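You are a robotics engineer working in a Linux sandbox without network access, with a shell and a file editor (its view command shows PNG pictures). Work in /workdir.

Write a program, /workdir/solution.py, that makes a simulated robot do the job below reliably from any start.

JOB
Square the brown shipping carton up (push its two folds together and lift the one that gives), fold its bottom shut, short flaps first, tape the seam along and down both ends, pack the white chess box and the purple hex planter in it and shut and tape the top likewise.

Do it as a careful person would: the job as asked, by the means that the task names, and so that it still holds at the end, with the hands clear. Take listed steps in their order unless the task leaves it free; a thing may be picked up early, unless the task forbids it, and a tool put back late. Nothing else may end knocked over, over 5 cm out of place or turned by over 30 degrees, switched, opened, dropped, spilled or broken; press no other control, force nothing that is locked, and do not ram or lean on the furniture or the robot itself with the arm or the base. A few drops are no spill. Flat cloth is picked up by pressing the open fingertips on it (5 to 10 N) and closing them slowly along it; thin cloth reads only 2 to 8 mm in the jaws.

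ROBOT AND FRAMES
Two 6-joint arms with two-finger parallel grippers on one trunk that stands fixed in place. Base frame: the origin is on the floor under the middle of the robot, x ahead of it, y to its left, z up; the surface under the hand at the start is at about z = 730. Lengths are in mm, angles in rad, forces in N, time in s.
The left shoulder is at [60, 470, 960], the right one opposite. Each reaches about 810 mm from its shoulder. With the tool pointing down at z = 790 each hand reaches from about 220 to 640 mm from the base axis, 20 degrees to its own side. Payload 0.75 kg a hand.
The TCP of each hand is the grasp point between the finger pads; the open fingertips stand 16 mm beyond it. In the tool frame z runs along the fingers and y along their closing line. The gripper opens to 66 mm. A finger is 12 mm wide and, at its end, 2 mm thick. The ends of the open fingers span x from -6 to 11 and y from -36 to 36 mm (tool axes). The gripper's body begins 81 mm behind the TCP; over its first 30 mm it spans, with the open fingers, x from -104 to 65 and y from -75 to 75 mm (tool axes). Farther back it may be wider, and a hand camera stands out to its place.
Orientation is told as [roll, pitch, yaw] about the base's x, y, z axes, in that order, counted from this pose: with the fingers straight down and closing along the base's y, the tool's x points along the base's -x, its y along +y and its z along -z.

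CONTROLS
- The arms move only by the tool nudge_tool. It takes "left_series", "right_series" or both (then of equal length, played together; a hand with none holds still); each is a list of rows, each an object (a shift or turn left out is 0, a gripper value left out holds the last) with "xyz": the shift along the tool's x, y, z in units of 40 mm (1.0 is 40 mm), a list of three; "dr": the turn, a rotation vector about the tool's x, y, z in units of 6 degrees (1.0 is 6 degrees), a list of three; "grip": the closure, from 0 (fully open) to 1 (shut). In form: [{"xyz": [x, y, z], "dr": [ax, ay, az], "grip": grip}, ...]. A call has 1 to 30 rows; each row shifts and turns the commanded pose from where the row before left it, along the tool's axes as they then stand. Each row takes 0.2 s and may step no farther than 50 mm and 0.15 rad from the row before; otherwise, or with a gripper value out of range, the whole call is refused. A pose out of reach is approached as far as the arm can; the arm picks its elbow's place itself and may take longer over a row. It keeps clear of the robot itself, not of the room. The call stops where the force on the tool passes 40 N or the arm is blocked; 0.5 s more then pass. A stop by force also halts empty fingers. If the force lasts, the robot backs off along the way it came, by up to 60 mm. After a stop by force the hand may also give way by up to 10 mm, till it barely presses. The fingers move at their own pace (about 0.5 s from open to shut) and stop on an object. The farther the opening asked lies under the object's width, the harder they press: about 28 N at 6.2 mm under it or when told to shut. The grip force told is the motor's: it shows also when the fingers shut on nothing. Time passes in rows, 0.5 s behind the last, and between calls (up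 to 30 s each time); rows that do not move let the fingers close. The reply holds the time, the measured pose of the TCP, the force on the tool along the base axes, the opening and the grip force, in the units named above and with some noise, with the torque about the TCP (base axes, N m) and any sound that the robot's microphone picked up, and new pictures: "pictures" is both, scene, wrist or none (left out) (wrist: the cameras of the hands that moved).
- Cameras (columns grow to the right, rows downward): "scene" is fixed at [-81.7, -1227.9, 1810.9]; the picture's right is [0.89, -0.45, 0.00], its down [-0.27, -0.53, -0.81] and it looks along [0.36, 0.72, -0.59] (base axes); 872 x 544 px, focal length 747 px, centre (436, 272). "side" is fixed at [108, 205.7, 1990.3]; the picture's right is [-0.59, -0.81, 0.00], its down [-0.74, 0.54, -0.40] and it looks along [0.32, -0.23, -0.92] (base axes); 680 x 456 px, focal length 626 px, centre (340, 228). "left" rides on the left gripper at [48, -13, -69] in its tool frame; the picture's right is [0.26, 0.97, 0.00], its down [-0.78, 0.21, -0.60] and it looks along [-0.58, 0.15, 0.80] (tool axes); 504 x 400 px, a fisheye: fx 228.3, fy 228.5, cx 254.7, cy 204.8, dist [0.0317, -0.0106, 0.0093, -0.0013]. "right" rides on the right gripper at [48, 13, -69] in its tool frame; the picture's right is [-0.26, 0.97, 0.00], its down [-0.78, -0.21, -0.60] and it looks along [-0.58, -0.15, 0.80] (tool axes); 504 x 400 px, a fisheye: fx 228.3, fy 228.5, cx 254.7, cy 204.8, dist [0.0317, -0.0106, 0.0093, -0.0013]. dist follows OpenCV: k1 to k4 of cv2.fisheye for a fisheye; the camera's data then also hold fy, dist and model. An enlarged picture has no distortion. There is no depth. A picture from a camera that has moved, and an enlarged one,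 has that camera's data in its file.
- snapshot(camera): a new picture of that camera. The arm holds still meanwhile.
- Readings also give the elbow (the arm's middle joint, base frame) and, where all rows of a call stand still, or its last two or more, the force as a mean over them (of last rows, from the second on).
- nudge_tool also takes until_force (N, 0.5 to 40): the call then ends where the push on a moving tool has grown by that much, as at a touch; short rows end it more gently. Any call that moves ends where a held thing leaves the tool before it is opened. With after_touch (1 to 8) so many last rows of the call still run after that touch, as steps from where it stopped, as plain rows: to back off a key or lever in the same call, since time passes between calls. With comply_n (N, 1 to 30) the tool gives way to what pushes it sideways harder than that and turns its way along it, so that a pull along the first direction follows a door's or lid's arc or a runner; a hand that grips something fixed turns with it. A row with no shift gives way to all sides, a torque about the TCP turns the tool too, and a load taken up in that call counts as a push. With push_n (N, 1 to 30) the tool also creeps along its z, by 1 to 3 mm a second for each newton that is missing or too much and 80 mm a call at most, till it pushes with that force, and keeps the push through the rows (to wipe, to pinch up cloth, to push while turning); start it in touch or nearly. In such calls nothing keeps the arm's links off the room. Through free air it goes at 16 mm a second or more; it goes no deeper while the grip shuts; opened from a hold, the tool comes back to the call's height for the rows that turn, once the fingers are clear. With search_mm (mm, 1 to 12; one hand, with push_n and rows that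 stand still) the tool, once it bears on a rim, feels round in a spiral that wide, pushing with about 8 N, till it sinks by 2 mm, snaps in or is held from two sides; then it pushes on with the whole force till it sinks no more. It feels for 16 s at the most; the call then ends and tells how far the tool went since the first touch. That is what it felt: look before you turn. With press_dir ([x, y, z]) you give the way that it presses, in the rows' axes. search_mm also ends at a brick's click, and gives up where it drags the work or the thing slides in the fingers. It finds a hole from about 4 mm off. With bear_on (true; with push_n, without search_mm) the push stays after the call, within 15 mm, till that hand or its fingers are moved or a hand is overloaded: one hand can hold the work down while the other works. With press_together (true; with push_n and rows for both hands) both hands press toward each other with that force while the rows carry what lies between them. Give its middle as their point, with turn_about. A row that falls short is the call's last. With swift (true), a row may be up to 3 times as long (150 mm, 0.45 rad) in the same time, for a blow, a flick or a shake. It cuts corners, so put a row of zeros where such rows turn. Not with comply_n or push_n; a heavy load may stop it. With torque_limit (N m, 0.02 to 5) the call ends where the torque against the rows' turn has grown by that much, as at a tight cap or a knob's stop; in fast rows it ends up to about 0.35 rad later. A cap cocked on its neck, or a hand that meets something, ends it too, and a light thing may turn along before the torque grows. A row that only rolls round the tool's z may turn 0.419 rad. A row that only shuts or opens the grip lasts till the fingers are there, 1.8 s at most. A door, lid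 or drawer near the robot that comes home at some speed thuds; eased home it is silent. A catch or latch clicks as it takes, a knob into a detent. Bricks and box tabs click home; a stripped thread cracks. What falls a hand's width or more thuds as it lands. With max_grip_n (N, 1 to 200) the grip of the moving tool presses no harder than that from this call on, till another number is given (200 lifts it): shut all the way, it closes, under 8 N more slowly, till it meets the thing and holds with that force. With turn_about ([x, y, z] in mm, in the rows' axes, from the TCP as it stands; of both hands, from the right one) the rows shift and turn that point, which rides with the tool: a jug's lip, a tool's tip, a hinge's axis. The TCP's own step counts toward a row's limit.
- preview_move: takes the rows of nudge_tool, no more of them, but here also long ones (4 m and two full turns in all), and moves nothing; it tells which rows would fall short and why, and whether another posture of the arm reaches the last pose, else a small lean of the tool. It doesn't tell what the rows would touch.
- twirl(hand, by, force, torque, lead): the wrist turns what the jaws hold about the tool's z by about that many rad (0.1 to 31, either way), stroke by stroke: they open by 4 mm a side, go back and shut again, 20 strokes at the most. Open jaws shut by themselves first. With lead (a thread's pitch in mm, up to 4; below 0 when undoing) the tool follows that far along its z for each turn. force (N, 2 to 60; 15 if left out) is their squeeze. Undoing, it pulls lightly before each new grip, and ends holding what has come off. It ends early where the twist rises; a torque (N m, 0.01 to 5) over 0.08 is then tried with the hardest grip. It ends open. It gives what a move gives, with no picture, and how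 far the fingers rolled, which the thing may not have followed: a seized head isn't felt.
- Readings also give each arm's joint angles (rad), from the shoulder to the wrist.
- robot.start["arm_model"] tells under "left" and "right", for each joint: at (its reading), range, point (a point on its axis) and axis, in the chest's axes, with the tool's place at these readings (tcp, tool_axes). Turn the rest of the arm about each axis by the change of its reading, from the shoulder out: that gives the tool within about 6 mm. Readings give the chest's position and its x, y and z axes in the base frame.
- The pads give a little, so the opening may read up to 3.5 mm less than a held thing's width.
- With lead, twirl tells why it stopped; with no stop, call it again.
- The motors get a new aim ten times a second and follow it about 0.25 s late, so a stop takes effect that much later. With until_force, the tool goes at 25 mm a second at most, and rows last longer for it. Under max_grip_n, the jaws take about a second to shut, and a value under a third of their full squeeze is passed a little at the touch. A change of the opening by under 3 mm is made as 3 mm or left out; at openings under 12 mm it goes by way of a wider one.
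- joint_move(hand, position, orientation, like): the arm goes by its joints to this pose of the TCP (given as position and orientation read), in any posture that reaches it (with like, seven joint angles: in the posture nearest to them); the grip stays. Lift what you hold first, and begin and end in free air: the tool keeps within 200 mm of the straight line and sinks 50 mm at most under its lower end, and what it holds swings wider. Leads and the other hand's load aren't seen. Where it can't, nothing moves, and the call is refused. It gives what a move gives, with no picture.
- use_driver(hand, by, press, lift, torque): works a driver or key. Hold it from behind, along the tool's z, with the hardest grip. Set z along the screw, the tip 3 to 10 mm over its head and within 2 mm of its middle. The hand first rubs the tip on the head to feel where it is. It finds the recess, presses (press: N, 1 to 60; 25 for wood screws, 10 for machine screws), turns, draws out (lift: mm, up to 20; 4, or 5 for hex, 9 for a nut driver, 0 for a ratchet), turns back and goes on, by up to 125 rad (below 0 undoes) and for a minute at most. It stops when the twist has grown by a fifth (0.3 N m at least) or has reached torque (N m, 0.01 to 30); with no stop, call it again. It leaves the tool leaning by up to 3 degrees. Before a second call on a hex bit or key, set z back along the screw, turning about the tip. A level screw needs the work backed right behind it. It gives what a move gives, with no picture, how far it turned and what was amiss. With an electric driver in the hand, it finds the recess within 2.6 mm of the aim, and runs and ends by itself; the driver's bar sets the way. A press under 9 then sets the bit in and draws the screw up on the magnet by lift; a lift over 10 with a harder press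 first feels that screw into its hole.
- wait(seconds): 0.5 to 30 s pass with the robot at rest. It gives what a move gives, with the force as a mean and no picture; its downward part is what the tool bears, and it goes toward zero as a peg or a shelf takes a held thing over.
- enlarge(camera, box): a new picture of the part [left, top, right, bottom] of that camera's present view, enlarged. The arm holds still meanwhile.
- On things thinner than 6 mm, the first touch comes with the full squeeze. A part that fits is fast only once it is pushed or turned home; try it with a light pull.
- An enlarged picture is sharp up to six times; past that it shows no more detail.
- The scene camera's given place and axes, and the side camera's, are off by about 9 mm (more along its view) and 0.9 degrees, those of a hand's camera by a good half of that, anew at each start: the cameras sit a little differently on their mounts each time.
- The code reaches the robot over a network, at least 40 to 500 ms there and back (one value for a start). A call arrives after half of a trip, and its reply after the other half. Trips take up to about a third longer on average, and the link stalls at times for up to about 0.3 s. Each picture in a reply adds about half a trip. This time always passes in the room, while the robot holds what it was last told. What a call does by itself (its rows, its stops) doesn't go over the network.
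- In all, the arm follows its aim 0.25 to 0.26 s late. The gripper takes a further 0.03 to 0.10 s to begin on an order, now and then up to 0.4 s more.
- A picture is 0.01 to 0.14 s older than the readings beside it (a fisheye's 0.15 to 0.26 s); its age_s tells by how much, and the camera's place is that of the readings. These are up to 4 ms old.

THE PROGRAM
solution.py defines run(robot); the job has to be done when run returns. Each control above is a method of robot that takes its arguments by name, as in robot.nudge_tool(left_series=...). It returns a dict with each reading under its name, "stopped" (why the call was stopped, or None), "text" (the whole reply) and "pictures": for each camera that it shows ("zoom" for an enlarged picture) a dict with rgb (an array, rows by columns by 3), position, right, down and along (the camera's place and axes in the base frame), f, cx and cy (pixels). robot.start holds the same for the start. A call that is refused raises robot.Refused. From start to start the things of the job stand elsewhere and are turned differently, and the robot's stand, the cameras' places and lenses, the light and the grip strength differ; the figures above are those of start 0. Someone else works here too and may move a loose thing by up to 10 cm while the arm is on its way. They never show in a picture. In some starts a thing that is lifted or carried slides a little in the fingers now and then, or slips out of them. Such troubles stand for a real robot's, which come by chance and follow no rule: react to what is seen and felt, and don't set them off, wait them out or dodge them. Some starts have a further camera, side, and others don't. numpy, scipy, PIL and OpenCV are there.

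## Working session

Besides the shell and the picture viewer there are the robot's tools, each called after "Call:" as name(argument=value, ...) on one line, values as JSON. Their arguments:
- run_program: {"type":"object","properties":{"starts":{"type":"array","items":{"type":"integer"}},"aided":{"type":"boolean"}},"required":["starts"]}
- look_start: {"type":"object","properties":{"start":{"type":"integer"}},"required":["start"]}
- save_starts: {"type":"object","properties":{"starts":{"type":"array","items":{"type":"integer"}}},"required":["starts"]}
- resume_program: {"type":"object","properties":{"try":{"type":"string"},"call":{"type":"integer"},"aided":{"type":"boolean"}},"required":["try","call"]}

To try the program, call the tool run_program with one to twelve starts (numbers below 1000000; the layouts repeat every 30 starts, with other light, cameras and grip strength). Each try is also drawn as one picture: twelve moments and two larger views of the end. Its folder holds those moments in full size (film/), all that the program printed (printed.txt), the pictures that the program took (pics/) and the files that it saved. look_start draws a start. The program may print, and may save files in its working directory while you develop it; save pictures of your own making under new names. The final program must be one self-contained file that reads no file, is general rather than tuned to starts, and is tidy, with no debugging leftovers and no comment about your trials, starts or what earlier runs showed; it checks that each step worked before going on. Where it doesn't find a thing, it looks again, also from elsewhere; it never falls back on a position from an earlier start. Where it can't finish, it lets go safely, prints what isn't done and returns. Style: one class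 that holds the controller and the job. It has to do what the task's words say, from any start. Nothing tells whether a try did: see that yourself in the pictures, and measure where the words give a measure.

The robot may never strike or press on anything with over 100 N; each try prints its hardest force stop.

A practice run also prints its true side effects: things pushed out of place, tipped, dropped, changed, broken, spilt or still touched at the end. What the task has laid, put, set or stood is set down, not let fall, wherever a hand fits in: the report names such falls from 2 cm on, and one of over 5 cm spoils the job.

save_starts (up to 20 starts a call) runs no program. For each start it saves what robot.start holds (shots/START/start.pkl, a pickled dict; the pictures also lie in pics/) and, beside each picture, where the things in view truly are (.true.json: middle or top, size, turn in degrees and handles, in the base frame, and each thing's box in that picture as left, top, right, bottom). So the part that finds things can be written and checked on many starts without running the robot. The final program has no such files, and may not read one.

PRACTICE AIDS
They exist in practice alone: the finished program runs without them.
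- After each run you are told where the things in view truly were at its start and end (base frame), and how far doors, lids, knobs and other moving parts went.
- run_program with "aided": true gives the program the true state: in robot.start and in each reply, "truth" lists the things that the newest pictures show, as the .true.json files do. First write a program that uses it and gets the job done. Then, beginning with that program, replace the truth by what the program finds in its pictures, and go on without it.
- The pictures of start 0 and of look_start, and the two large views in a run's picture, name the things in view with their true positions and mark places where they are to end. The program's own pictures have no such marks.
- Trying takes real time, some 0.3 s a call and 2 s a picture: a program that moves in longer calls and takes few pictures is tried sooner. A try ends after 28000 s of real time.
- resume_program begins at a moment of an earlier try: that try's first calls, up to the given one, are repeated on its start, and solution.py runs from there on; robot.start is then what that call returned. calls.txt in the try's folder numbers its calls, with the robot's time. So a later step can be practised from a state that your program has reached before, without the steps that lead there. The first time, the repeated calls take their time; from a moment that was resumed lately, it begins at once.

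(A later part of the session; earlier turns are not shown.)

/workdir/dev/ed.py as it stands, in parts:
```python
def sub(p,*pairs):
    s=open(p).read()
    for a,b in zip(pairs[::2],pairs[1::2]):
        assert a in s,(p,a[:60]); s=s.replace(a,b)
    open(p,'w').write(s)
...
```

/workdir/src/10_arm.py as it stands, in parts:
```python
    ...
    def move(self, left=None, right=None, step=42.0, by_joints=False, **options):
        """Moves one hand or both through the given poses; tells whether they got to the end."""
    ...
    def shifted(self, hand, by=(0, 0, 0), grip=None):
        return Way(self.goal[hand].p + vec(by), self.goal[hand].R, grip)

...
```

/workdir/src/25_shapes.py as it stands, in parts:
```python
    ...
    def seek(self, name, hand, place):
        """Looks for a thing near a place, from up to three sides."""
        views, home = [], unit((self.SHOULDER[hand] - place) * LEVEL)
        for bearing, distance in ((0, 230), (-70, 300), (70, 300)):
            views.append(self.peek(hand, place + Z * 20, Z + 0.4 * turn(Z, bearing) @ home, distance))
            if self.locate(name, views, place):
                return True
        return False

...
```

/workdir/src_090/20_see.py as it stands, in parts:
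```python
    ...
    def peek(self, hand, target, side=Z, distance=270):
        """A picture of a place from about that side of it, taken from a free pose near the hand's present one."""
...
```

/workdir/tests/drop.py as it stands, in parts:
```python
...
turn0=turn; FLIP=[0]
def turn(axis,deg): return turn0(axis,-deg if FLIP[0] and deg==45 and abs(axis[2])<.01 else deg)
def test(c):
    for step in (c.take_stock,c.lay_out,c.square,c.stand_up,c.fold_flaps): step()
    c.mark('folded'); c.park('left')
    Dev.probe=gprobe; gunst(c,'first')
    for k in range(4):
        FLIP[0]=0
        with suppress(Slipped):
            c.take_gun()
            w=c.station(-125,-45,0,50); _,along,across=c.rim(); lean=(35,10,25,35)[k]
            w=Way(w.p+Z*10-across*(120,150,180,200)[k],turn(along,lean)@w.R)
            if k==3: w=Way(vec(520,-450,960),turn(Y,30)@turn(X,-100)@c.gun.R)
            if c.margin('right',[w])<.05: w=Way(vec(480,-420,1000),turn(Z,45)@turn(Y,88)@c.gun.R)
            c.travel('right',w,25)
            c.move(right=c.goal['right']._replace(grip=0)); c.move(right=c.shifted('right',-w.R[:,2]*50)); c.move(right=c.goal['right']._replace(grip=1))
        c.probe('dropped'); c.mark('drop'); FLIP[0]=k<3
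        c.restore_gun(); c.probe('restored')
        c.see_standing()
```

```bash
cd /workdir; python - <<'E'
exec(open('dev/ed.py').read())
sub('src/25_shapes.py','''            views.append(self.peek(hand, place + Z * 20, Z + 0.4 * turn(Z, bearing) @ home, distance))''',
'''            views.append(self.peek(hand, place + Z * (120 if self.gun_fallen else 20), Z + 0.4 * turn(Z, bearing) @ home, distance))''')
sub('tests/drop.py',"def turn(axis,deg): return turn0(axis,-deg if FLIP[0] and deg==45 and abs(axis[2])<.01 else deg)",
"def turn(axis,deg): return turn0(axis,-deg if FLIP[0] and deg==45 and sys._getframe(1).f_code.co_name=='fetch_gun' else deg)",
"c.move(right=c.shifted('right',-w.R[:,2]*50)); ","c.move(right=c.shifted('right',-w.R[:,2]*25)); ")
E
tools/build tests/all.py; cat src/50_flat.py src/60_flaps.py src/80_flip.py src/85_pack.py
```

```text
2064 solution.py

    # ------------------------------------------------------------------ from flat to standing

    FLAT_PLACE, FLAT_HEADING = vec(412, -165, 0), -90.0

    def see_flat(self):
        views = []
        for side in (vec(-0.2, -0.3, 1), vec(-0.5, 0.2, 1), vec(0.2, -0.6, 1)):
            views.append(self.peek("right", self.carton.p, side, 320))
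            found = self.fit_carton(views, self.carton)
            for place in self.spot("carton", views)[:int(found.share < 0.8)]:
                place[2] -= 180 * round((place[2] - heading(self.carton.R[:, 0])) / 180)
                found = self.fit_carton(views, self.flat(*place))
            if found.share > 0.8 and found.count > 50:
                return self.note_carton(found.carton)
        raise Unfinished("the flat carton isn't to be seen")

    def pressing(self, hand, points):
        """The poses in which shut fingers, leaning no more than they must, pass through these points."""
        out = unit((np.mean(points, 0) - self.SHOULDER[hand]) * LEVEL)
        frames = [(tilt, frame(out * sin(tilt) - Z * cos(tilt), np.cross(Z, out))) for tilt in (12, 20, 28, 36, 44)]
        return self.choose(hand, [(tilt, [self.at_tip(p, R, 1) for p in points]) for tilt, R in frames])

    def slide_flat(self, spots, to, by):
        """Presses on the flat at spots (by hand, from its middle), and so moves it and turns it."""
        middle = self.carton.p * LEVEL + Z * (TABLE + 12)
        ways = {h: self.pressing(h, [middle + (to - middle) * LEVEL * share + turn(Z, by * share) @ spot
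                                     for share in np.linspace(0, 1, 5)]) for h, spot in spots.items()}
        for h, (first, *_) in ways.items():
            self.travel(h, first._replace(p=first.p + Z * 35))
        if self.move(**{h: w[0]._replace(push=-Z * 9) for h, w in ways.items()}, step=12):
            self.move(**{h: [way._replace(push=-Z * 9) for way in w] for h, w in ways.items()}, step=16)
        self.move(**{h: [self.shifted(h, Z * z) for z in (0, 2, 5, 10, 45)] for h in ways})
        self.note_carton(self.flat(*to[:2], heading(self.carton.R[:, 0]) + by))

    def arrange_flat(self):
        """Lays the flat between the hands, its bottom flaps toward the robot."""
        for _ in range(14):
            by, off = wrap(self.FLAT_HEADING - heading(self.carton.R[:, 0])), (self.carton.p - self.FLAT_PLACE) * LEVEL
            if abs(by) < 5 and abs(off[0]) < 15 and abs(off[1]) < 30:
                return
            if abs(by) < 5 or norm(off - Y * 40) > 70:
                self.slide_flat({"right": np.zeros(3)}, self.FLAT_PLACE + Y * 40 * (abs(by) >= 5), 0)
            else:
                stroke = by / np.ceil(abs(by) / 55)
                line = toward(90 - stroke / 2)
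                self.slide_flat({"left": line * 100, "right": line * -80}, self.FLAT_PLACE + Y * 40 * (stroke != by), stroke)
                self.travel("left", Way(vec(400, 150, 920), DOWN))
            self.see_flat()
        raise Unfinished("the flat carton can't be laid straight")

    def see_carton(self, hand, sides, distance=300, angles=(), **freedom):
        """Looks at the carton from these sides, and from more till the pictures agree with one shape and place."""
        views = [self.peek(hand, self.carton.p + Z * 30, side, distance) for side in sides]
        guesses = [self.carton._replace(angle=angle) for angle in angles or [self.carton.angle]]
        best = self.fit_carton(views, guesses[0], **freedom, reaches=(36, 24, 16, 10, 6, 4, 3))
        for side in (Z, turn(Z, 60) @ sides[0], turn(Z, -60) @ sides[0], None):
            if best.share > 0.7:
                self.note_carton(best.carton)
                return views
            if side is not None:
                views.append(self.peek(hand, self.carton.p, side, distance + 60))
                points = self.grid(self.carton.p[2] - TABLE)
                card = self.likeness(views, points, self.MARKS["carton"][0]) > 0
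                card &= np.linalg.norm(points - self.carton.p, axis=-1) < 300
                middle = points[card].mean(0) if card.any() else self.carton.p
                best = max((self.fit_carton(views, guess, **freedom, reaches=(40, 32, 24, 16, 10, 6))
                            for guess in [best.carton, *guesses, *(guess._replace(p=middle) for guess in guesses)]),
                           key=lambda found: found.share)
                best = self.fit_carton(views, best.carton, **freedom)
        raise Unfinished("the carton isn't as expected")

    def bar_left_fold(self):
        """Plants the left fingertips on the table beside the left fold."""
        u = self.carton.R[:, 0]
        fold = (self.carton.p - u * (self.LENGTH + self.WIDTH * cos(self.carton.angle)) / 2) * LEVEL + Z * TABLE
        above, near, planted = self.choose("left", [
            (0, [self.at_tip(fold - u * gap + Z * z, frame(u * sin(40) - Z * cos(40), side * u), 1)
                 for gap, z in ((30, 35), (10, 9), (10, 1))]) for side in (1, -1)])
        self.travel("left", above)
        self.move(left=near, step=12)
        self.move(left=planted._replace(push=-Z * 7), step=4)

    def fork(self, crease, angle, tilt, push, out=0, up=0, inner=False):
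        """The open right hand with a fingertip at the right fold, when the walls stand at an angle."""
        u = self.carton.R[:, 0]
        R = turn(u, min(tilt - 4, 0) * -1.2) @ frame(-u * sin(tilt) - Z * cos(tilt), -u)
        fold = crease + (u * cos(angle) + Z * sin(angle)) * self.WIDTH
        return Way(fold + u * out + Z * up - R @ vec(2.5, 33 if inner else -33, 16), R, 0, push)

    # For each try at opening the flat: how far above its hinge the right finger meets the fold, and its push.
    OPENINGS = ((0.5, 8), (-0.3, 9), (1, 9), (0.3, 11), (-1.3, 10), (1.9, 10), (-0.5, 12), (0.8, 12))

    def see_tube(self):
        self.see_carton("right", [vec(-1, -0.2, 0.8), vec(-0.2, -0.6, 1)], angles=(self.carton.angle, 60, 30), angle=15)

    def lift_right_fold(self):
        """Pushes the two folds together and lifts the right one till the walls part; gives the crease below it and their angle."""
        planted, up = self.goal["left"], -4

        def crease():
            middle = self.carton.p * LEVEL + Z * (TABLE + self.PLY)
            return middle + u * ((self.tip("left") - middle) @ u + self.LENGTH + 3)

        def edge():
            p, R = self.pose("right")
            return p + R @ vec(2.5, -33, 16)

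        def bracing(force):
            return planted._replace(push=planted.push + u * force * 0.6)

        for height, force in self.OPENINGS * 2:
            u, start = self.carton.R[:, 0], self.carton.angle if self.carton.angle > 4.5 else 2
            ajar, lifted = start > 25, np.clip(start + 20, 32, 87)
            up, force = (-8, 2) if ajar else (up, force)
            self.travel("right", self.fork(crease(), start, 22, None, 32, 30))
            for _ in range(4):
                self.move(left=planted, right=self.fork(crease(), start, 22, None, 28, up), step=10)
                self.settle("right", 0.8)
                self.move(left=[planted, bracing(force)], step=6,
                          right=[self.fork(crease(), start, 22, push, out, up) for push, out in ((None, 4), (-u * force, -6))])
                miss = 0 if ajar else edge()[2] - crease()[2] - self.WIDTH * sin(start) - height
                self.probe(f"pushed {up:.1f} z{edge()[2]-TABLE:.1f}")
                if abs(miss) < 1.2:
                    break
                up = np.clip(up - np.clip(0.6 * miss, -2, 2), -8, 2)
            if abs(miss) < 3:
                before = norm(edge() - self.tip("left"))
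                self.move(right=[self.fork(crease(), start + (lifted - start) * share, 22, -u * force * (1 - share ** 2 / 2), 0, up)
                                 for share in (0.25, 0.5, 0.75, 1)], left=bracing(force / 2), step=5)
                spans = [norm(X * self.LENGTH + toward(angle) * self.WIDTH) for angle in (start, lifted)]
                shortened = before - norm(edge() - self.tip("left"))
                self.probe(f"lifted {shortened:.1f}")
                if ajar or abs(shortened - spans[0] + spans[1]) < 5:
                    self.move(left=planted)
                    return crease(), lifted
                self.move(right=[self.fork(crease(), angle, 22, None, out) for angle, out in ((16, 7), (4, 4))], step=12)
            self.move(left=planted, right=[self.fork(crease(), start, 22, None, 28, above) for above in (2, 30)], step=12)
            self.see_tube()
        raise Unfinished("the flat carton doesn't open")

    def overfold(self, crease, start):
        """Leads the right fold round till the walls stand square, and presses them on to their stop to set the creases."""
        u = self.carton.R[:, 0]
        self.move(right=[self.fork(crease, angle, min(22, 43 - angle * 0.35), -u * 1.5, 0, -4)
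                         for angle in np.linspace(start, 89, 6)[1:]], step=8)
        self.move(right=self.fork(crease, 89, 6, -Z * 13, -65, self.PLY, inner=True), step=4)
        self.probe("pressed")
        self.move(left=[self.shifted("left", by) for by in (Z * 12, Z * 50 - u * 60, Z * 130 - u * 170)], step=25)
        self.probe("left off")
        self.move(right=[self.fork(crease, angle, tilt, -Z * press, -65, self.PLY, inner=True) for angle, tilt, press in (
            (98, 4, 12), (107, 2, 10), (116, -4, 8), (125, -9, 6), (135, -9, 6), (135, -9, 9))], step=10)
        self.probe("over")
        self.call("wait", seconds=4)
        self.move(right=[self.fork(crease, angle, -9, None, -65, self.PLY + up, inner=True)
                         for angle, up in ((134, 0), (122, 2), (110, 6), (100, 14), (95, 50))], step=12)
        self.probe("released")
        self.note_carton(self.rested(self.carton._replace(p=crease - u * self.LENGTH / 2, angle=86.0)))

    def square(self):
        for _ in range(6):
            self.bar_left_fold()
            astray = self.tip("left")[1] - self.FLAT_PLACE[1] - 190
            if astray > 45:
                self.move(left=[self.shifted("left", Z * 8), self.shifted("left", Z * 8 - Y * astray),
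                                self.shifted("left", Z * 130)], step=15)
                self.note_carton(self.carton._replace(p=self.carton.p - Y * (astray - 10)))
            else:
                self.overfold(*self.lift_right_fold())
            self.see_tube()
            if self.carton.angle > 85:
                return
        raise Unfinished("the carton doesn't stay square")

    WORK_PLACE, WORK_HEADING = vec(343, -133, 0), -43.0

    def stand_up(self):
        """Pinches the upper wall through the near opening, and stands the tube on its far flaps."""
        tube = self.carton
        u, v, _ = tube.R.T
        edge = self.hinges(tube)[3][0] - v * 120.5

        def hook(inward, height, tilt):
            along, up = v * cos(tilt) - Z * sin(tilt), v * sin(tilt) + Z * cos(tilt)
            return Way(edge + v * inward + Z * height - along * 16 + up * 33, frame(along, -up), 0)

        def raised(share, height):
            M = turn(Z, wrap(self.WORK_HEADING - heading(u)) * max(0, 2 * share - 1)) @ turn(-u, 90 * min(1, 2 * share))
            return self.rested(tube._replace(p=tube.p + (self.WORK_PLACE - tube.p) * share, R=M @ tube.R), height)

        grip = Way((edge + v * 72 - tube.p) @ tube.R, tube.R.T @ frame(v, -Z))
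        self.travel("right", hook(-20, 60, 46))
        self.move(right=hook(-20, -22, 40), step=20)
        self.settle("right")
        self.move(right=[hook(10, -25, 34), hook(45, -26, 24), hook(80, -25, 14)], step=15)
        self.grip("right", 1)
        self.probe("pinched")
        self.move(right=[self.holding(raised(share, 26), grip) for share in np.linspace(0.1, 1, 19)], step=25)
        self.probe("raised")
        self.move(right=self.holding(raised(1, -1), grip), step=8)
        self.grip("right", 0.6)
        self.move(right=self.shifted("right", Z * 120))
        self.note_carton(raised(1, 0))
        self.see_standing()

    # ------------------------------------------------------------------ the flaps

    def upper_end(self):
        return int(self.carton.R[2, 1] > 0)

    def rim(self):
        """The middle of the standing carton's rim, and the ways along its seam (to the left) and across it."""
        along = self.carton.R[:, 0] * np.sign(self.carton.R[:, 0] @ toward(125))
        return self.carton.p + Z * 50.5, along, np.cross(along, Z)

    def folded(self, walls, angle):
        """The carton with the upper flaps on these walls at an angle."""
        flaps = self.carton.flaps.copy()
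        flaps[self.upper_end(), walls] = angle
        return self.carton._replace(flaps=flaps)

    def see_standing(self, hand="right", walls=()):
        """Updates the standing carton's place and squareness, and measures how far the flaps on these walls are folded."""
        near = unit((self.SHOULDER[hand] - self.carton.p) * LEVEL)
        views = self.see_carton(hand, [Z + 0.7 * turn(Z, bearing) @ near for bearing in (-40, 50)], 290, angle=2)
        for wall in walls:
            guesses = [self.folded(wall, angle) for angle in (5, 25, 45, 65, 88)]
            doubt = 0.01 + 8 * (guesses[0].flaps != guesses[1].flaps)
            found = [self.fit_carton(views, guess, flaps=doubt, reaches=(10, 6, 4, 3)) for guess in guesses]
            log("   flap", wall, [(round(f.carton.flaps[self.upper_end(), wall]), int(f.score)) for f in found])
            self.note_carton(max(found, key=lambda found: found.score).carton)
        return self.carton.flaps[self.upper_end()]

    def fold(self, wall, path):
        """Runs a finger's back over a flap's edge and follows it inward.

        The path gives that finger's tip: how far inward of and above the crease, its tilt, the grip's closure,
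        and the force with which it presses down so that the carton doesn't slide.
        """
        middle, out, _, half = self.hinges(self.carton)[wall]
        crease = middle + Z * half - out * self.PLY / 2

        def way(inward, height, tilt, grip, press, side, skew):
            ahead = turn(Z, skew) @ out
            along, across = ahead * sin(tilt) - Z * cos(tilt), -ahead * cos(tilt) - Z * sin(tilt)
            return self.at_tip(crease - out * inward + Z * height - across * 33 * (1 - grip), frame(along, side * across),
                               grip, -Z * press)

        lean = self.FLAP * sin(min(self.carton.flaps[self.upper_end(), wall], 70))
        path = list(dropwhile(lambda step: step[0] < lean - 46, path))
        path.insert(0, (path[0][0] - 3, path[0][1] + 9, path[0][2], 0, 0))
        skews = (0,) if wall < 2 else range(-45, 46, 15)
        ways = self.choose("right", [(abs(skew) / 3, [way(*step, side, skew) for step in path])
                                     for side in (1, -1) for skew in skews])
        self.travel("right", ways[0]._replace(p=ways[0].p + Z * 25))
        self.move(right=ways[0], step=15)
        self.settle("right")
        self.move(right=ways[1:], step=10)
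        self.probe(f"folded {wall}")

    def fold_short_flap(self, wall):
        """Folds a short flap in and pinches it against its wall, so that it springs back no farther than level."""
        self.fold(wall, [(-39, 60, 45, 0, 9), (-28, 55, 45, 0, 8), (-8, 47, 45, 0, 4),
                         (16, 38, 45, 0, 3), (36, 22, 38, 0, 2), (45, 5, 22, 0, 2), (40, -10, 8, 0, 2), (32, -22, 0, 0, 2),
                         (20, -22, 0, 0.45, 0), (8, -22, 0, 0.75, 0), (5, -22, 0, 1, 0)])
        self.grip("right", 0.5)
        self.move(right=self.shifted("right", Z * 125))
        self.note_carton(self.folded(wall, 88))

    def fold_long_flap(self, wall):
        self.fold(wall, [(-39, 60, 46, 0, 15), (-28, 55, 46, 0, 14), (-8, 47, 46, 0, 8),
                         (14, 38, 45, 0, 6), (30, 24, 35, 0, 6), (43, 11, 25, 0, 6), (48, 2, 18, 0, 7)])
        inward = -self.hinges(self.carton)[wall][1]
        self.move(right=[self.shifted("right", by) for by in (Z * 28 - inward * 4, Z * 75 - inward * 18)], step=20)
        self.note_carton(self.folded(wall, 43))

    def fold_flaps(self):
        """Folds the short flaps level, then the long ones as far as they stay."""
        _, along, across = self.rim()
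        outward = [hinge[1] for hinge in self.hinges(self.carton)]
        order = sorted((0, 1), key=lambda wall: -outward[wall] @ along) + sorted((2, 3), key=lambda wall: outward[wall] @ across)
        for wall in order:
            fold, enough = (self.fold_short_flap, 72) if wall < 2 else (self.fold_long_flap, 34)
            for _ in range(5):
                if self.carton.flaps[self.upper_end(), wall] > enough:
                    break
                self.place_carton(3)
                fold(wall)
                self.see_standing("right", [wall])
            else:
                raise Unfinished("a flap doesn't stay folded")

    # ------------------------------------------------------------------ turning the carton over

    PACK_PLACE = vec(380, 0, 0)
    DIAGONAL = np.degrees(np.arctan2(WIDTH + 2 * PLY, LENGTH + 2 * PLY))

    def clasp(self, middle, azimuth, roll, force=0, back=0, tilt=23):
        """The open hands astride two opposite corners, rolled about the level diagonal between these (90 to -90)."""
        up = -np.cross(toward(azimuth), Z) * cos(roll) + Z * sin(roll)
        reach = np.hypot(self.LENGTH, self.WIDTH) / 2 + 5.5 - 33 * sin(2 * self.DIAGONAL) + back
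        tilt, ways = tilt * sin(roll), {}
        for hand, ahead in zip(HANDS, (-toward(azimuth), toward(azimuth))):
            across = np.cross(ahead, up)
            R = frame(ahead * cos(tilt) - up * sin(tilt), across)
            edge = vec(2.5 + 8.5 * np.clip(tilt / 9, -1, 1), 0, 16)
            ways[hand] = Way(middle - ahead * reach + across * 33 * cos(2 * self.DIAGONAL) - R @ edge, R, 0, ahead * force)
        return ways

    def move_both(self, poses, step):
        return self.move(**{hand: [pose[hand] for pose in poses] for hand in HANDS}, step=step)

    def flip(self, force=11):
        """Clasps the carton between both hands, lifts it, turns it bottom down and sets it down."""
        self.see_standing()
        self.park("right")
        rim, along, _ = self.rim()
        middle, azimuth = rim - Z * 58, heading(along) - self.DIAGONAL
        for hand in HANDS:
            self.travel(hand, self.clasp(middle + Z * 25, azimuth, 90, back=70, tilt=28)[hand])
        self.move(**self.clasp(middle, azimuth, 90, back=14), step=20)
        for hand in HANDS:
            self.settle(hand)
        self.probe("near")
        self.move(**self.clasp(middle, azimuth, 90), step=6)
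        self.probe("touch")
        self.move(**self.clasp(middle, azimuth, 90, force), step=6)
        self.probe("squeezed")
        lifted, end = middle + Z * 25, self.PACK_PLACE + Z * (middle[2] + 25)
        self.move_both([self.clasp(lifted + (end - lifted) * share, azimuth + (90 - azimuth) * share, 90, force)
                        for share in np.linspace(0, 1, 5)], 15)
        self.probe("carried")
        for rolls in np.split(np.arange(82.5, -91, -7.5), 4):
            self.move_both([self.clasp(self.PACK_PLACE + Z * (TABLE + 25 + max(115 * sin(roll), -68 * sin(roll)) + 122 * cos(roll)),
                                       90, roll, force) for roll in rolls], 25)
            self.probe(f"rolled {rolls[-1]}")
        low = self.PACK_PLACE + Z * (TABLE + 70)
        self.move(**self.clasp(low - Z * 3, 90, -90, force), step=6)
        self.probe("down")
        self.move_both([self.clasp(low, 90, -90, back=back) for back in (0, 45)], 8)
        self.move(**self.clasp(low + Z * 60, 90, -90, back=90, tilt=30))
        self.probe("clear")
        M = turn(Y, 180) @ turn(Z, 90 - azimuth)
        self.note_carton(self.rested(self.carton._replace(p=self.PACK_PLACE, R=M @ self.carton.R)))
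        self.park("right")
        self.see_standing("left")

    # ------------------------------------------------------------------ packing

    def packing_grips(self, name):
        """Grips at a thing's top that leave room for the hand, which has to lean to get between the flaps."""
        yaws, offset, height, tilt = (((0, 180), -38, 43, 5) if name == "chess box" else (range(0, 360, 60), 4, 42, 22))
        return [Way(turn(Z, yaw) @ vec(offset, 0, height), turn(Z, yaw) @ turn(Y, tilt) @ turn(Z, 180) @ DOWN) for yaw in yaws]

    def far_side(self):
        """The way from the carton's middle to the long wall that lies away from the left arm."""
        across = self.rim()[2]
        return across * np.sign(across @ (self.carton.p - self.SHOULDER["left"]))

    def dip(self, from_wall, height, along=0):
        """The left hand's pose over the carton's floor, with its camera side low, this far from the far wall."""
        far = self.far_side()
        return Way(self.carton.p * LEVEL + far * (self.WIDTH / 2 - from_wall) + self.rim()[1] * along + Z * (TABLE + height),
                   frame(far * sin(22) - Z * cos(22), np.cross(Z, far)))

    def see_packed(self, name, guess):
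        """Notes where a thing lies in the carton; tells whether the pictures show it there."""
        views = []
        for side in (Z, Z + 0.25 * self.rim()[1], Z - 0.25 * self.rim()[1]):
            views.append(self.peek("left", self.carton.p, side, 230))
            self.note_carton(self.fit_carton(views, self.carton).carton)
            cameras = [self.camera(view.hand, view.q) for view in views]

            def stage(x):
                parts = [part._replace(tint=self.PALE) if part.tint is self.WHITE else part
                         for part in self.placed(name, guess.p + x[:3], turn(Z, x[3]) @ guess.R)]
                return [(camera, parts + hiding(self.things["carton"])) for camera in cameras]

            found = self.fit(views, stage, np.zeros(4), vec(10, 10, 3, 8), (16, 12, 8, 5, 3))
            log("packed", found.share, found.count, found.x)
            if found.share > 0.5 and found.count > 10:
                self.places[name] = Way(guess.p + found.x[:3], turn(Z, found.x[3]) @ guess.R)
                return True
        return False

    def pack(self, name, floor):
        """Sets a thing down in the middle of the carton, where the short flaps will pass it."""
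        self.find(name, "left")
        camera_side = heading(-self.far_side())
        grips = [(abs(wrap(heading(self.places[name].R @ grip.R[:, 0]) - camera_side)), grip) for grip in self.packing_grips(name)]
        grip, lifted = self.take(name, "left", grips,
                                 lambda place, grip: [(0, [self.holding(Way(place.p + Z * 50, place.R), grip)])])
        self.move(left=lifted, step=15)
        self.item(name, "lifted")
        self.travel("left", self.dip(60, 275), 25)
        view = self.look("left")
        self.note_carton(self.fit_carton([view], self.carton).carton)
        seen = self.see_held(name, "left", view, grip, (4, 1.5, 3, 3, 8, 4))
        log("held", self.last.share, self.last.count, self.last.x)
        grip = seen or grip
        R = self.dip(0, 0).R @ grip.R.T
        corners = self.corners(name, -R @ grip.p, R)
        reach, along = corners @ self.far_side(), -corners.mean(0) @ self.rim()[1]
        from_wall, height = max(reach.max() + 2, 38), max(floor - TABLE - corners[:, 2].min() - 1, 74)
        self.move(left=self.dip(from_wall + 6, 262, along), step=15)
        self.settle("left", 1.5)
        self.item(name, "above")
        self.move(left=[self.dip(from_wall + 6, 185, along), self.dip(from_wall, 148, along)], step=12)
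        self.settle("left", 1.5)
        self.item(name, "in")
        self.move(left=self.dip(from_wall, height + 12, along), step=10)
        self.settle("left", 2.5, Z[None])
        self.item(name, "low")
        self.move(left=self.dip(from_wall, height, along), step=4)
        self.item(name, "down")
        p, hand = self.pose("left")
        self.emptied("left")
        self.grip("left", 0)
        self.item(name, "open")
        self.move(left=self.shifted("left", Z * 130), step=20)
        guess = Way((p - hand @ grip.R.T @ grip.p) * LEVEL + Z * floor, turn(Z, heading(hand @ grip.R[0])))
        self.item(name, "left")
        if not self.see_packed(name, guess):
            raise Unfinished(f"the {name} isn't where it was put")

    def pack_things(self):
        """Lays the chess box across the carton's floor and stands the planter on it."""
        for name, floor in (("chess box", TABLE + 4), ("planter", TABLE + 42)):
            for _ in range(4):
                with suppress(Slipped):
                    self.pack(name, floor)
                    break
            else:
                raise Unfinished(f"the {name} keeps slipping")
            self.mark(name)
        self.park("left")
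        self.see_standing()

    def place_carton(self, slack=1):
        """Drags the carton by a flap that stands up to where the gun reaches all of its seam."""
        for _ in range(6):
            by, off = wrap(self.WORK_HEADING - heading(self.carton.R[:, 0]), 180), (self.WORK_PLACE - self.carton.p) * LEVEL
            end = self.upper_end()
            flaps = [(flap, angle) for flap, angle in zip(self.panels(self.carton)[1 + end::3], self.carton.flaps[end]) if angle < 55]
            if not flaps or abs(by) < 4 * slack and norm(off) < 14 * slack:
                return
            plans, slack = [], 1
            for (flap, angle), side, tilt, turned in product(flaps, (1, -1), (-15, 0, 15), {by, wrap(by + 180) if abs(by) > 60 else by}):
                _, reach, face = flap.R.T
                spot, R = flap.p + reach * (0.8 * angle - 12) - self.carton.p, turn(face, tilt) @ frame(-reach, side * face)
                drag = [Way(self.carton.p + off * share + turn(Z, turned * share) @ spot + Z * 3, turn(Z, turned * share) @ R)
                        for share in np.linspace(0, 1, 7)]
                plans.append((abs(tilt) + abs(turned) / 10 - flap.body.half[0] / 2.5 + 2 * angle,
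                              [Way(drag[0].p + reach * 90, R, 0.3 + angle / 150), Way(drag[0].p - Z * 3, R), *drag]))
            above, pinch, *drag = self.choose("right", plans)
            self.travel("right", above)
            self.settle("right")
            self.move(right=pinch, step=15)
            self.grip("right", 1)
            self.probe("pinched")
            self.move(right=drag, step=10)
            self.probe("dragged")
            self.move(right=self.shifted("right", -Z * 3))
            self.grip("right", above.grip)
            turned = drag[-1].R @ pinch.R.T
            self.move(right=self.shifted("right", turned @ (above.p - pinch.p)))
            self.note_carton(self.carton._replace(p=self.carton.p + off, R=turned @ self.carton.R))
            self.see_standing("right", [wall for wall in (2, 3) if self.carton.flaps[end, wall] > 12])
        raise Unfinished("the carton can't be brought to its place")
```

Call:
run_program(starts=[15,16,17,18,20,23,24,25,26,27,28,29], aided=true)

```text
start 15: the program ran to its end; ended at 1424 s after 836 calls; force stops 0; side effects: none; picture: runs/092_start15/film.png
truly, at the start (base frame, mm): white chess box middle [287.0, 148.0, 749.0], turned 63.0 degrees; brown shipping carton inside top [403.0, -73.0, 803.0], turned -94.0 degrees; purple hex planter middle [470.0, 86.0, 751.0], turned 25.0 degrees; brown shipping carton back bottom flap middle [353.0, -210.0, 741.0], turned to 0.0 degrees (shut 90.0, open 0.0); brown shipping carton back wall middle [439.0, -216.0, 741.0], turned to 178.0 degrees (shut 90.0, open 0.0); brown shipping carton front bottom flap middle [362.0, -70.0, 732.0], turned to 0.0 degrees (shut 90.0, open 0.0); brown shipping carton back top flap middle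 [525.0, -221.0, 741.0], turned to 0.0 degrees (shut 90.0, open 0.0); brown shipping carton left bottom flap middle [368.0, -36.0, 738.0], turned to 0.0 degrees (shut 90.0, open 0.0); brown shipping carton left wall middle [450.0, -41.0, 738.0], turned to 2.0 degrees (shut 90.0, open 0.0); brown shipping carton front top flap middle [534.0, -82.0, 732.0], turned to 0.0 degrees (shut 90.0, open 0.0); brown shipping carton left top flap middle [532.0, -46.0, 738.0], turned to 0.0 degrees (shut 90.0, open 0.0)
truly, at the end (base frame, mm): brown shipping carton middle [411.0, -79.0, 782.0], turned -44.0 degrees; white chess box middle [370.0, -127.0, 753.0], turned -134.0 degrees; brown shipping carton inside top [361.0, -131.0, 738.0], turned -44.0 degrees; brown shipping carton right top flap middle [414.0, -184.0, 827.0], turned to 93.0 degrees (shut 90.0, open 0.0); brown shipping carton back top flap middle [341.0, -162.0, 833.0], turned to 90.2 degrees (shut 90.0, open 0.0); brown shipping carton right wall middle [440.0, -207.0, 782.0], turned to 87.3 degrees (shut 90.0, open 0.0); brown shipping carton back wall middle [316.0, -187.0, 782.0], turned to 92.7 degrees (shut 90.0, open 0.0); brown shipping carton front top flap middle [386.0, -105.0, 833.0], turned to 90.5 degrees (shut 90.0, open 0.0); brown shipping carton back bottom flap middle [341.0, -162.0, 732.0], turned to 90.0 degrees (shut 90.0, open 0.0)
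truly, parts that move: brown shipping carton back bottom flap turns from 90 (shut) to 0 (open) degrees: 0 at the start, -1 to 90.8 on the way, 90 at the end; brown shipping carton back wall turns from 90 (shut) to 0 (open) degrees: 178 at the start, 45 to 178 on the way, 92.7 at the end; brown shipping carton front bottom flap turns from 90 (shut) to 0 (open) degrees: 0 at the start, -0.5 to 90.5 on the way, 90 at the end; brown shipping carton back top flap turns from 90 (shut) to 0 (open) degrees: 0 at the start, -2.8 to 90.5 on the way, 90.2 at the end; brown shipping carton left bottom flap turns from 90 (shut) to 0 (open) degrees: 0 at the start, -0.4 to 172 on the way, 91.5 at the end; brown shipping carton left wall turns from 90 (shut) to 0 (open) degrees: 2 at the start, 2 to 135 on the way, 87.3 at the end; brown shipping carton front top flap turns from 90 (shut) to 0 (open) degrees: 0 at the start, -4.1 to 90.8 on the way, 90.5 at the end; brown shipping carton left top flap turns from 90 (shut) to 0 (open) degrees: 0 at the start, -0.2 to 172 on the way, 97.3 at the end
The carton is packed, shut and taped.

start 16: the program ran to its end; ended at 1332 s after 780 calls; force stops 0; side effects: none; picture: runs/092_start16/film.png
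truly, at the start (base frame, mm): white chess box middle [502.0, -5.0, 749.0], turned -13.0 degrees; brown shipping carton inside top [523.0, -230.0, 803.0], turned -93.0 degrees; purple hex planter middle [482.0, 109.0, 751.0], turned 163.0 degrees; brown shipping carton front bottom flap middle [481.0, -228.0, 732.0], turned to 0.0 degrees (shut 90.0, open 0.0); brown shipping carton left bottom flap middle [487.0, -193.0, 738.0], turned to 0.0 degrees (shut 90.0, open 0.0); brown shipping carton back bottom flap middle [474.0, -367.0, 741.0], turned to 0.0 degrees (shut 90.0, open 0.0); brown shipping carton right bottom flap middle [477.0, -403.0, 734.0], turned to -0.0 degrees (shut 90.0, open 0.0); brown shipping carton left wall middle [569.0, -197.0, 738.0], turned to 2.0 degrees (shut 90.0, open 0.0); brown shipping carton back wall middle [561.0, -372.0, 741.0], turned to 178.0 degrees (shut 90.0, open 0.0); brown shipping carton right wall middle [559.0, -407.0, 734.0], turned to 2.0 degrees (shut 90.0, open 0.0); brown shipping carton left top flap middle [651.0, -201.0, 738.0], turned to 0.0 degrees (shut 90.0, open 0.0); brown shipping carton front top flap middle [654.0, -236.0, 732.0], turned to 0.0 degrees (shut 90.0, open 0.0); brown shipping carton back top flap middle [647.0, -376.0, 741.0], turned to 0.0 degrees (shut 90.0, open 0.0); brown shipping carton right top flap middle [641.0, -411.0, 734.0], turned to -0.0 degrees (shut 90.0, open 0.0)
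truly, at the end (base frame, mm): brown shipping carton middle [402.0, -69.0, 782.0], turned -43.0 degrees; white chess box middle [366.0, -121.0, 752.0], turned 48.0 degrees; brown shipping carton inside top [354.0, -122.0, 738.0], turned -43.0 degrees; purple hex planter middle [385.0, -96.0, 793.0], turned 18.0 degrees; brown shipping carton right top flap middle [407.0, -174.0, 826.0], turned to 94.4 degrees (shut 90.0, open 0.0); brown shipping carton back top flap middle [334.0, -153.0, 833.0], turned to 90.2 degrees (shut 90.0, open 0.0); brown shipping carton right wall middle [434.0, -197.0, 782.0], turned to 87.4 degrees (shut 90.0, open 0.0); brown shipping carton back wall middle [309.0, -179.0, 782.0], turned to 92.6 degrees (shut 90.0, open 0.0); brown shipping carton front top flap middle [378.0, -96.0, 833.0], turned to 90.5 degrees (shut 90.0, open 0.0); brown shipping carton back bottom flap middle [334.0, -153.0, 732.0], turned to 90.0 degrees (shut 90.0, open 0.0); blue tape gun middle [615.0, -614.0, 759.0], turned -28.0 degrees
truly, parts that move: brown shipping carton front bottom flap turns from 90 (shut) to 0 (open) degrees: 0 at the start, 0 to 90.5 on the way, 90 at the end; brown shipping carton left bottom flap turns from 90 (shut) to 0 (open) degrees: 0 at the start, 0 to 172 on the way, 92.3 at the end; brown shipping carton back bottom flap turns from 90 (shut) to 0 (open) degrees: 0 at the start, -2.2 to 90.9 on the way, 90 at the end; brown shipping carton right bottom flap turns from 90 (shut) to 0 (open) degrees: -0 at the start, -0 to 172 on the way, 91.1 at the end; brown shipping carton left wall turns from 90 (shut) to 0 (open) degrees: 2 at the start, 2 to 135 on the way, 87.4 at the end; brown shipping carton back wall turns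 from 90 (shut) to 0 (open) degrees: 178 at the start, 45 to 178 on the way, 92.6 at the end; brown shipping carton right wall turns from 90 (shut) to 0 (open) degrees: 2 at the start, 2 to 135 on the way, 87.4 at the end; brown shipping carton left top flap turns from 90 (shut) to 0 (open) degrees: 0 at the start, 0 to 172 on the way, 97.1 at the end
The carton is packed, shut and taped.

start 17: the program ran to its end; ended at 1340 s after 804 calls; force stops 1, the hardest at 44 N; side effects: none; picture: runs/092_start17/film.png
truly, at the start (base frame, mm): white chess box middle [508.0, 19.0, 749.0], turned -64.0 degrees; brown shipping carton inside top [409.0, -140.0, 803.0], turned -136.0 degrees; purple hex planter middle [421.0, 165.0, 751.0], turned 65.0 degrees; brown shipping carton back wall middle [340.0, -270.0, 741.0], turned to 178.0 degrees (shut 90.0, open 0.0); brown shipping carton back bottom flap middle [280.0, -208.0, 741.0], turned to 0.0 degrees (shut 90.0, open 0.0); brown shipping carton right wall middle [315.0, -295.0, 734.0], turned to 2.0 degrees (shut 90.0, open 0.0); brown shipping carton right bottom flap middle [257.0, -236.0, 734.0], turned to -0.0 degrees (shut 90.0, open 0.0); brown shipping carton front bottom flap middle [379.0, -110.0, 732.0], turned to 0.0 degrees (shut 90.0, open 0.0); brown shipping carton back top flap middle [400.0, -332.0, 741.0], turned to 0.0 degrees (shut 90.0, open 0.0); brown shipping carton left wall middle [465.0, -147.0, 738.0], turned to 2.0 degrees (shut 90.0, open 0.0); brown shipping carton left bottom flap middle [407.0, -89.0, 738.0], turned to 0.0 degrees (shut 90.0, open 0.0); brown shipping carton right top flap middle [373.0, -353.0, 734.0], turned to -0.0 degrees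 (shut 90.0, open 0.0); brown shipping carton front top flap middle [500.0, -234.0, 732.0], turned to 0.0 degrees (shut 90.0, open 0.0); brown shipping carton left top flap middle [523.0, -206.0, 738.0], turned to 0.0 degrees (shut 90.0, open 0.0)
truly, at the end (base frame, mm): brown shipping carton middle [398.0, -81.0, 782.0], turned -42.0 degrees; white chess box middle [358.0, -130.0, 752.0], turned 50.0 degrees; brown shipping carton inside top [350.0, -134.0, 738.0], turned -42.0 degrees; purple hex planter middle [379.0, -110.0, 793.0], turned -162.0 degrees; brown shipping carton right top flap middle [404.0, -184.0, 826.0], turned to 95.7 degrees (shut 90.0, open 0.0); brown shipping carton back top flap middle [329.0, -164.0, 833.0], turned to 90.3 degrees (shut 90.0, open 0.0); brown shipping carton back wall middle [305.0, -190.0, 782.0], turned to 92.0 degrees (shut 90.0, open 0.0); brown shipping carton right wall middle [431.0, -207.0, 782.0], turned to 88.0 degrees (shut 90.0, open 0.0); brown shipping carton front top flap middle [374.0, -107.0, 833.0], turned to 90.7 degrees (shut 90.0, open 0.0); brown shipping carton back bottom flap middle [329.0, -164.0, 732.0], turned to 90.0 degrees (shut 90.0, open 0.0); brown shipping carton left top flap middle [299.0, -87.0, 823.0], turned to 100.6 degrees (shut 90.0, open 0.0)
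truly, parts that move: brown shipping carton back wall turns from 90 (shut) to 0 (open) degrees: 178 at the start, 45 to 178 on the way, 92 at the end; brown shipping carton back bottom flap turns from 90 (shut) to 0 (open) degrees: 0 at the start, -2.5 to 90.9 on the way, 90 at the end; brown shipping carton right wall turns from 90 (shut) to 0 (open) degrees: 2 at the start, 2 to 135 on the way, 88 at the end; brown shipping carton right bottom flap turns from 90 (shut) to 0 (open) degrees: -0 at the start, -0 to 172 on the way, 91.6 at the end; brown shipping carton front bottom flap turns from 90 (shut) to 0 (open) degrees: 0 at the start, -0.8 to 90.5 on the way, 90 at the end; brown shipping carton back top flap turns from 90 (shut) to 0 (open) degrees: 0 at the start, -2 to 90.5 on the way, 90.3 at the end; brown shipping carton left wall turns from 90 (shut) to 0 (open) degrees: 2 at the start, 2 to 135 on the way, 88 at the end; brown shipping carton left bottom flap turns from 90 (shut) to 0 (open) degrees: 0 at the start, 0 to 172 on the way, 91.8 at the end
The carton is packed, shut and taped.

start 18: the program ran to its end; ended at 1177 s after 726 calls; force stops 0; side effects: none; picture: runs/092_start18/film.png
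truly, at the start (base frame, mm): brown shipping carton middle [487.0, -134.0, 732.0], turned -81.0 degrees; white chess box middle [555.0, 123.0, 749.0], turned -62.0 degrees; brown shipping carton inside top [443.0, -141.0, 803.0], turned -81.0 degrees; purple hex planter middle [530.0, 314.0, 751.0], turned 99.0 degrees; brown shipping carton left bottom flap middle [400.0, -112.0, 738.0], turned to 0.0 degrees (shut 90.0, open 0.0); brown shipping carton front bottom flap middle [402.0, -148.0, 732.0], turned to 0.0 degrees (shut 90.0, open 0.0); brown shipping carton back bottom flap middle [423.0, -286.0, 741.0], turned to 0.0 degrees (shut 90.0, open 0.0); brown shipping carton left wall middle [482.0, -100.0, 738.0], turned to 2.0 degrees (shut 90.0, open 0.0); brown shipping carton back wall middle [509.0, -272.0, 741.0], turned to 178.0 degrees (shut 90.0, open 0.0); brown shipping carton right bottom flap middle [433.0, -320.0, 734.0], turned to -0.0 degrees (shut 90.0, open 0.0); brown shipping carton right wall middle [514.0, -307.0, 734.0], turned to 2.0 degrees (shut 90.0, open 0.0); brown shipping carton left top flap middle [563.0, -87.0, 738.0], turned to 0.0 degrees (shut 90.0, open 0.0); brown shipping carton front top flap middle [572.0, -121.0, 732.0], turned to 0.0 degrees (shut 90.0, open 0.0); brown shipping carton back top flap middle [594.0, -259.0, 741.0], turned to 0.0 degrees (shut 90.0, open 0.0); brown shipping carton right top flap middle [595.0, -294.0, 734.0], turned to -0.0 degrees (shut 90.0, open 0.0); carton leaflet middle [805.0, -164.0, 863.0], turned -89.0 degrees
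truly, at the end (base frame, mm): brown shipping carton middle [387.0, -71.0, 782.0], turned -34.0 degrees; white chess box middle [352.0, -131.0, 752.0], turned 56.0 degrees; brown shipping carton inside top [347.0, -131.0, 738.0], turned -34.0 degrees; purple hex planter middle [370.0, -102.0, 793.0], turned -95.0 degrees; brown shipping carton back top flap middle [332.0, -164.0, 833.0], turned to 90.2 degrees (shut 90.0, open 0.0); brown shipping carton right top flap middle [408.0, -174.0, 829.0], turned to 90.9 degrees (shut 90.0, open 0.0); brown shipping carton back wall middle [312.0, -194.0, 782.0], turned to 92.6 degrees (shut 90.0, open 0.0); brown shipping carton right wall middle [439.0, -192.0, 782.0], turned to 87.4 degrees (shut 90.0, open 0.0); brown shipping carton front top flap middle [367.0, -101.0, 833.0], turned to 90.4 degrees (shut 90.0, open 0.0); brown shipping carton left top flap middle [292.0, -92.0, 827.0], turned to 92.9 degrees (shut 90.0, open 0.0); brown shipping carton back bottom flap middle [332.0, -164.0, 732.0], turned to 90.0 degrees (shut 90.0, open 0.0)
truly, parts that move: brown shipping carton left bottom flap turns from 90 (shut) to 0 (open) degrees: 0 at the start, 0 to 172 on the way, 90.1 at the end; brown shipping carton front bottom flap turns from 90 (shut) to 0 (open) degrees: 0 at the start, 0 to 90.4 on the way, 90 at the end; brown shipping carton back bottom flap turns from 90 (shut) to 0 (open) degrees: 0 at the start, -1.8 to 90.8 on the way, 90 at the end; brown shipping carton left wall turns from 90 (shut) to 0 (open) degrees: 2 at the start, 2 to 135 on the way, 87.4 at the end; brown shipping carton back wall turns from 90 (shut) to 0 (open) degrees: 178 at the start, 45 to 178 on the way, 92.6 at the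 end; brown shipping carton right bottom flap turns from 90 (shut) to 0 (open) degrees: -0 at the start, -0 to 172 on the way, 90 at the end; brown shipping carton right wall turns from 90 (shut) to 0 (open) degrees: 2 at the start, 2 to 135 on the way, 87.4 at the end; brown shipping carton left top flap turns from 90 (shut) to 0 (open) degrees: 0 at the start, 0 to 172 on the way, 92.9 at the end
The carton is packed, shut and taped.

start 20: the program ran to its end; ended at 820 s after 565 calls; force stops 0; side effects: none; picture: runs/092_start20/film.png
truly, at the start (base frame, mm): brown shipping carton middle [411.0, -107.0, 732.0], turned -83.0 degrees; white chess box middle [499.0, 151.0, 749.0], turned -10.0 degrees; brown shipping carton inside top [366.0, -112.0, 803.0], turned -83.0 degrees; purple hex planter middle [266.0, 120.0, 751.0], turned 178.0 degrees; brown shipping carton back bottom flap middle [342.0, -256.0, 741.0], turned to 0.0 degrees (shut 90.0, open 0.0); brown shipping carton back wall middle [428.0, -246.0, 741.0], turned to 178.0 degrees (shut 90.0, open 0.0); brown shipping carton right bottom flap middle [350.0, -291.0, 734.0], turned to -0.0 degrees (shut 90.0, open 0.0); brown shipping carton front bottom flap middle [325.0, -117.0, 732.0], turned to 0.0 degrees (shut 90.0, open 0.0); brown shipping carton right wall middle [432.0, -281.0, 734.0], turned to 2.0 degrees (shut 90.0, open 0.0); brown shipping carton left bottom flap middle [325.0, -82.0, 738.0], turned to 0.0 degrees (shut 90.0, open 0.0); brown shipping carton left wall middle [406.0, -72.0, 738.0], turned to 2.0 degrees (shut 90.0, open 0.0); brown shipping carton back top flap middle [514.0, -235.0, 741.0], turned to 0.0 degrees (shut 90.0,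 open 0.0); brown shipping carton right top flap middle [514.0, -270.0, 734.0], turned to -0.0 degrees (shut 90.0, open 0.0); brown shipping carton front top flap middle [496.0, -96.0, 732.0], turned to 0.0 degrees (shut 90.0, open 0.0); brown shipping carton left top flap middle [488.0, -62.0, 738.0], turned to 0.0 degrees (shut 90.0, open 0.0)
truly, at the end (base frame, mm): brown shipping carton middle [440.0, -102.0, 732.0], turned -84.0 degrees; white chess box middle [514.0, 194.0, 749.0], turned -89.0 degrees; brown shipping carton inside top [396.0, -107.0, 803.0], turned -84.0 degrees; purple hex planter middle [297.0, 193.0, 751.0], turned 176.0 degrees; brown shipping carton right bottom flap middle [378.0, -285.0, 741.0], turned to 0.2 degrees (shut 90.0, open 0.0); brown shipping carton back bottom flap middle [370.0, -250.0, 754.0], turned to 0.2 degrees (shut 90.0, open 0.0); brown shipping carton right wall middle [460.0, -276.0, 741.0], turned to 7.8 degrees (shut 90.0, open 0.0); brown shipping carton back wall middle [456.0, -240.0, 755.0], turned to 172.2 degrees (shut 90.0, open 0.0); brown shipping carton right top flap middle [542.0, -266.0, 741.0], turned to 0.1 degrees (shut 90.0, open 0.0)
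truly, parts that move: brown shipping carton back bottom flap turns from 90 (shut) to 0 (open) degrees: 0 at the start, 0 to 0.2 on the way, 0.2 at the end; brown shipping carton back wall turns from 90 (shut) to 0 (open) degrees: 178 at the start, 148.8 to 178 on the way, 172.2 at the end; brown shipping carton right bottom flap turns from 90 (shut) to 0 (open) degrees: -0 at the start, -0 to 0.2 on the way, 0.2 at the end; brown shipping carton front bottom flap turns from 90 (shut) to 0 (open) degrees: 0 at the start, 0 to 0.5 on the way, 0.4 at the end; brown shipping carton right wall turns from 90 (shut) to 0 (open) degrees: 2 at the start, 2 to 31.2 on the way, 7.8 at the end; brown shipping carton left bottom flap turns from 90 (shut) to 0 (open) degrees: 0 at the start, 0 to 0.1 on the way, 0.1 at the end; brown shipping carton left wall turns from 90 (shut) to 0 (open) degrees: 2 at the start, 2 to 31.2 on the way, 7.8 at the end; brown shipping carton back top flap turns from 90 (shut) to 0 (open) degrees: 0 at the start, 0 to 0.2 on the way, 0.2 at the end
Not done: squaring the carton, standing it up, shutting and taping its bottom, turning it over, packing it, turning it to the gun, shutting and taping its top (the flat carton doesn't open).

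start 23: the program ran to its end; ended at 1543 s after 958 calls; force stops 0; side effects: none; picture: runs/092_start23/film.png
truly, at the start (base frame, mm): white chess box middle [441.0, 4.0, 749.0], turned -73.0 degrees; brown shipping carton inside top [464.0, -274.0, 803.0], turned -91.0 degrees; purple hex planter middle [384.0, 174.0, 751.0], turned -52.0 degrees; brown shipping carton left bottom flap middle [427.0, -238.0, 738.0], turned to 0.0 degrees (shut 90.0, open 0.0); brown shipping carton front bottom flap middle [422.0, -274.0, 732.0], turned to 0.0 degrees (shut 90.0, open 0.0); brown shipping carton back bottom flap middle [421.0, -413.0, 741.0], turned to 0.0 degrees (shut 90.0, open 0.0); brown shipping carton left wall middle [509.0, -239.0, 738.0], turned to 2.0 degrees (shut 90.0, open 0.0); brown shipping carton right bottom flap middle [424.0, -449.0, 734.0], turned to -0.0 degrees (shut 90.0, open 0.0); brown shipping carton back wall middle [507.0, -414.0, 741.0], turned to 178.0 degrees (shut 90.0, open 0.0); brown shipping carton right wall middle [507.0, -450.0, 734.0], turned to 2.0 degrees (shut 90.0, open 0.0); brown shipping carton left top flap middle [592.0, -240.0, 738.0], turned to 0.0 degrees (shut 90.0, open 0.0); brown shipping carton front top flap middle [595.0, -276.0, 732.0], turned to 0.0 degrees (shut 90.0, open 0.0); brown shipping carton back top flap middle [594.0, -415.0, 741.0], turned to 0.0 degrees (shut 90.0, open 0.0); brown shipping carton right top flap middle [589.0, -450.0, 734.0], turned to -0.0 degrees (shut 90.0, open 0.0); carton leaflet middle [730.0, -258.0, 863.0], turned -90.0 degrees
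truly, at the end (base frame, mm): brown shipping carton middle [375.0, -95.0, 782.0], turned -43.0 degrees; white chess box middle [330.0, -147.0, 753.0], turned 46.0 degrees; brown shipping carton inside top [326.0, -147.0, 738.0], turned -43.0 degrees; purple hex planter middle [353.0, -128.0, 793.0], turned 77.0 degrees; brown shipping carton right top flap middle [379.0, -199.0, 825.0], turned to 96.7 degrees (shut 90.0, open 0.0); brown shipping carton back top flap middle [306.0, -178.0, 833.0], turned to 90.3 degrees (shut 90.0, open 0.0); brown shipping carton right wall middle [406.0, -223.0, 782.0], turned to 87.3 degrees (shut 90.0, open 0.0); brown shipping carton back wall middle [281.0, -204.0, 782.0], turned to 92.7 degrees (shut 90.0, open 0.0); brown shipping carton front top flap middle [351.0, -121.0, 833.0], turned to 90.6 degrees (shut 90.0, open 0.0); brown shipping carton back bottom flap middle [306.0, -178.0, 732.0], turned to 90.0 degrees (shut 90.0, open 0.0); brown shipping carton left top flap middle [277.0, -99.0, 824.0], turned to 98.4 degrees (shut 90.0, open 0.0)
truly, parts that move: brown shipping carton left bottom flap turns from 90 (shut) to 0 (open) degrees: 0 at the start, 0 to 172 on the way, 93.5 at the end; brown shipping carton front bottom flap turns from 90 (shut) to 0 (open) degrees: 0 at the start, -0.3 to 90.5 on the way, 90 at the end; brown shipping carton back bottom flap turns from 90 (shut) to 0 (open) degrees: 0 at the start, -2.8 to 91 on the way, 90 at the end; brown shipping carton left wall turns from 90 (shut) to 0 (open) degrees: 2 at the start, 2 to 135 on the way, 87.3 at the end; brown shipping carton right bottom flap turns from 90 (shut) to 0 (open) degrees: -0 at the start, -0 to 172 on the way, 91.7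 at the end; brown shipping carton back wall turns from 90 (shut) to 0 (open) degrees: 178 at the start, 45 to 178 on the way, 92.7 at the end; brown shipping carton right wall turns from 90 (shut) to 0 (open) degrees: 2 at the start, 2 to 135 on the way, 87.3 at the end; brown shipping carton left top flap turns from 90 (shut) to 0 (open) degrees: 0 at the start, 0 to 172 on the way, 98.4 at the end
The carton is packed, shut and taped.

start 24: the program ran to its end; ended at 986 s after 630 calls; force stops 0; side effects: none; picture: runs/092_start24/film.png
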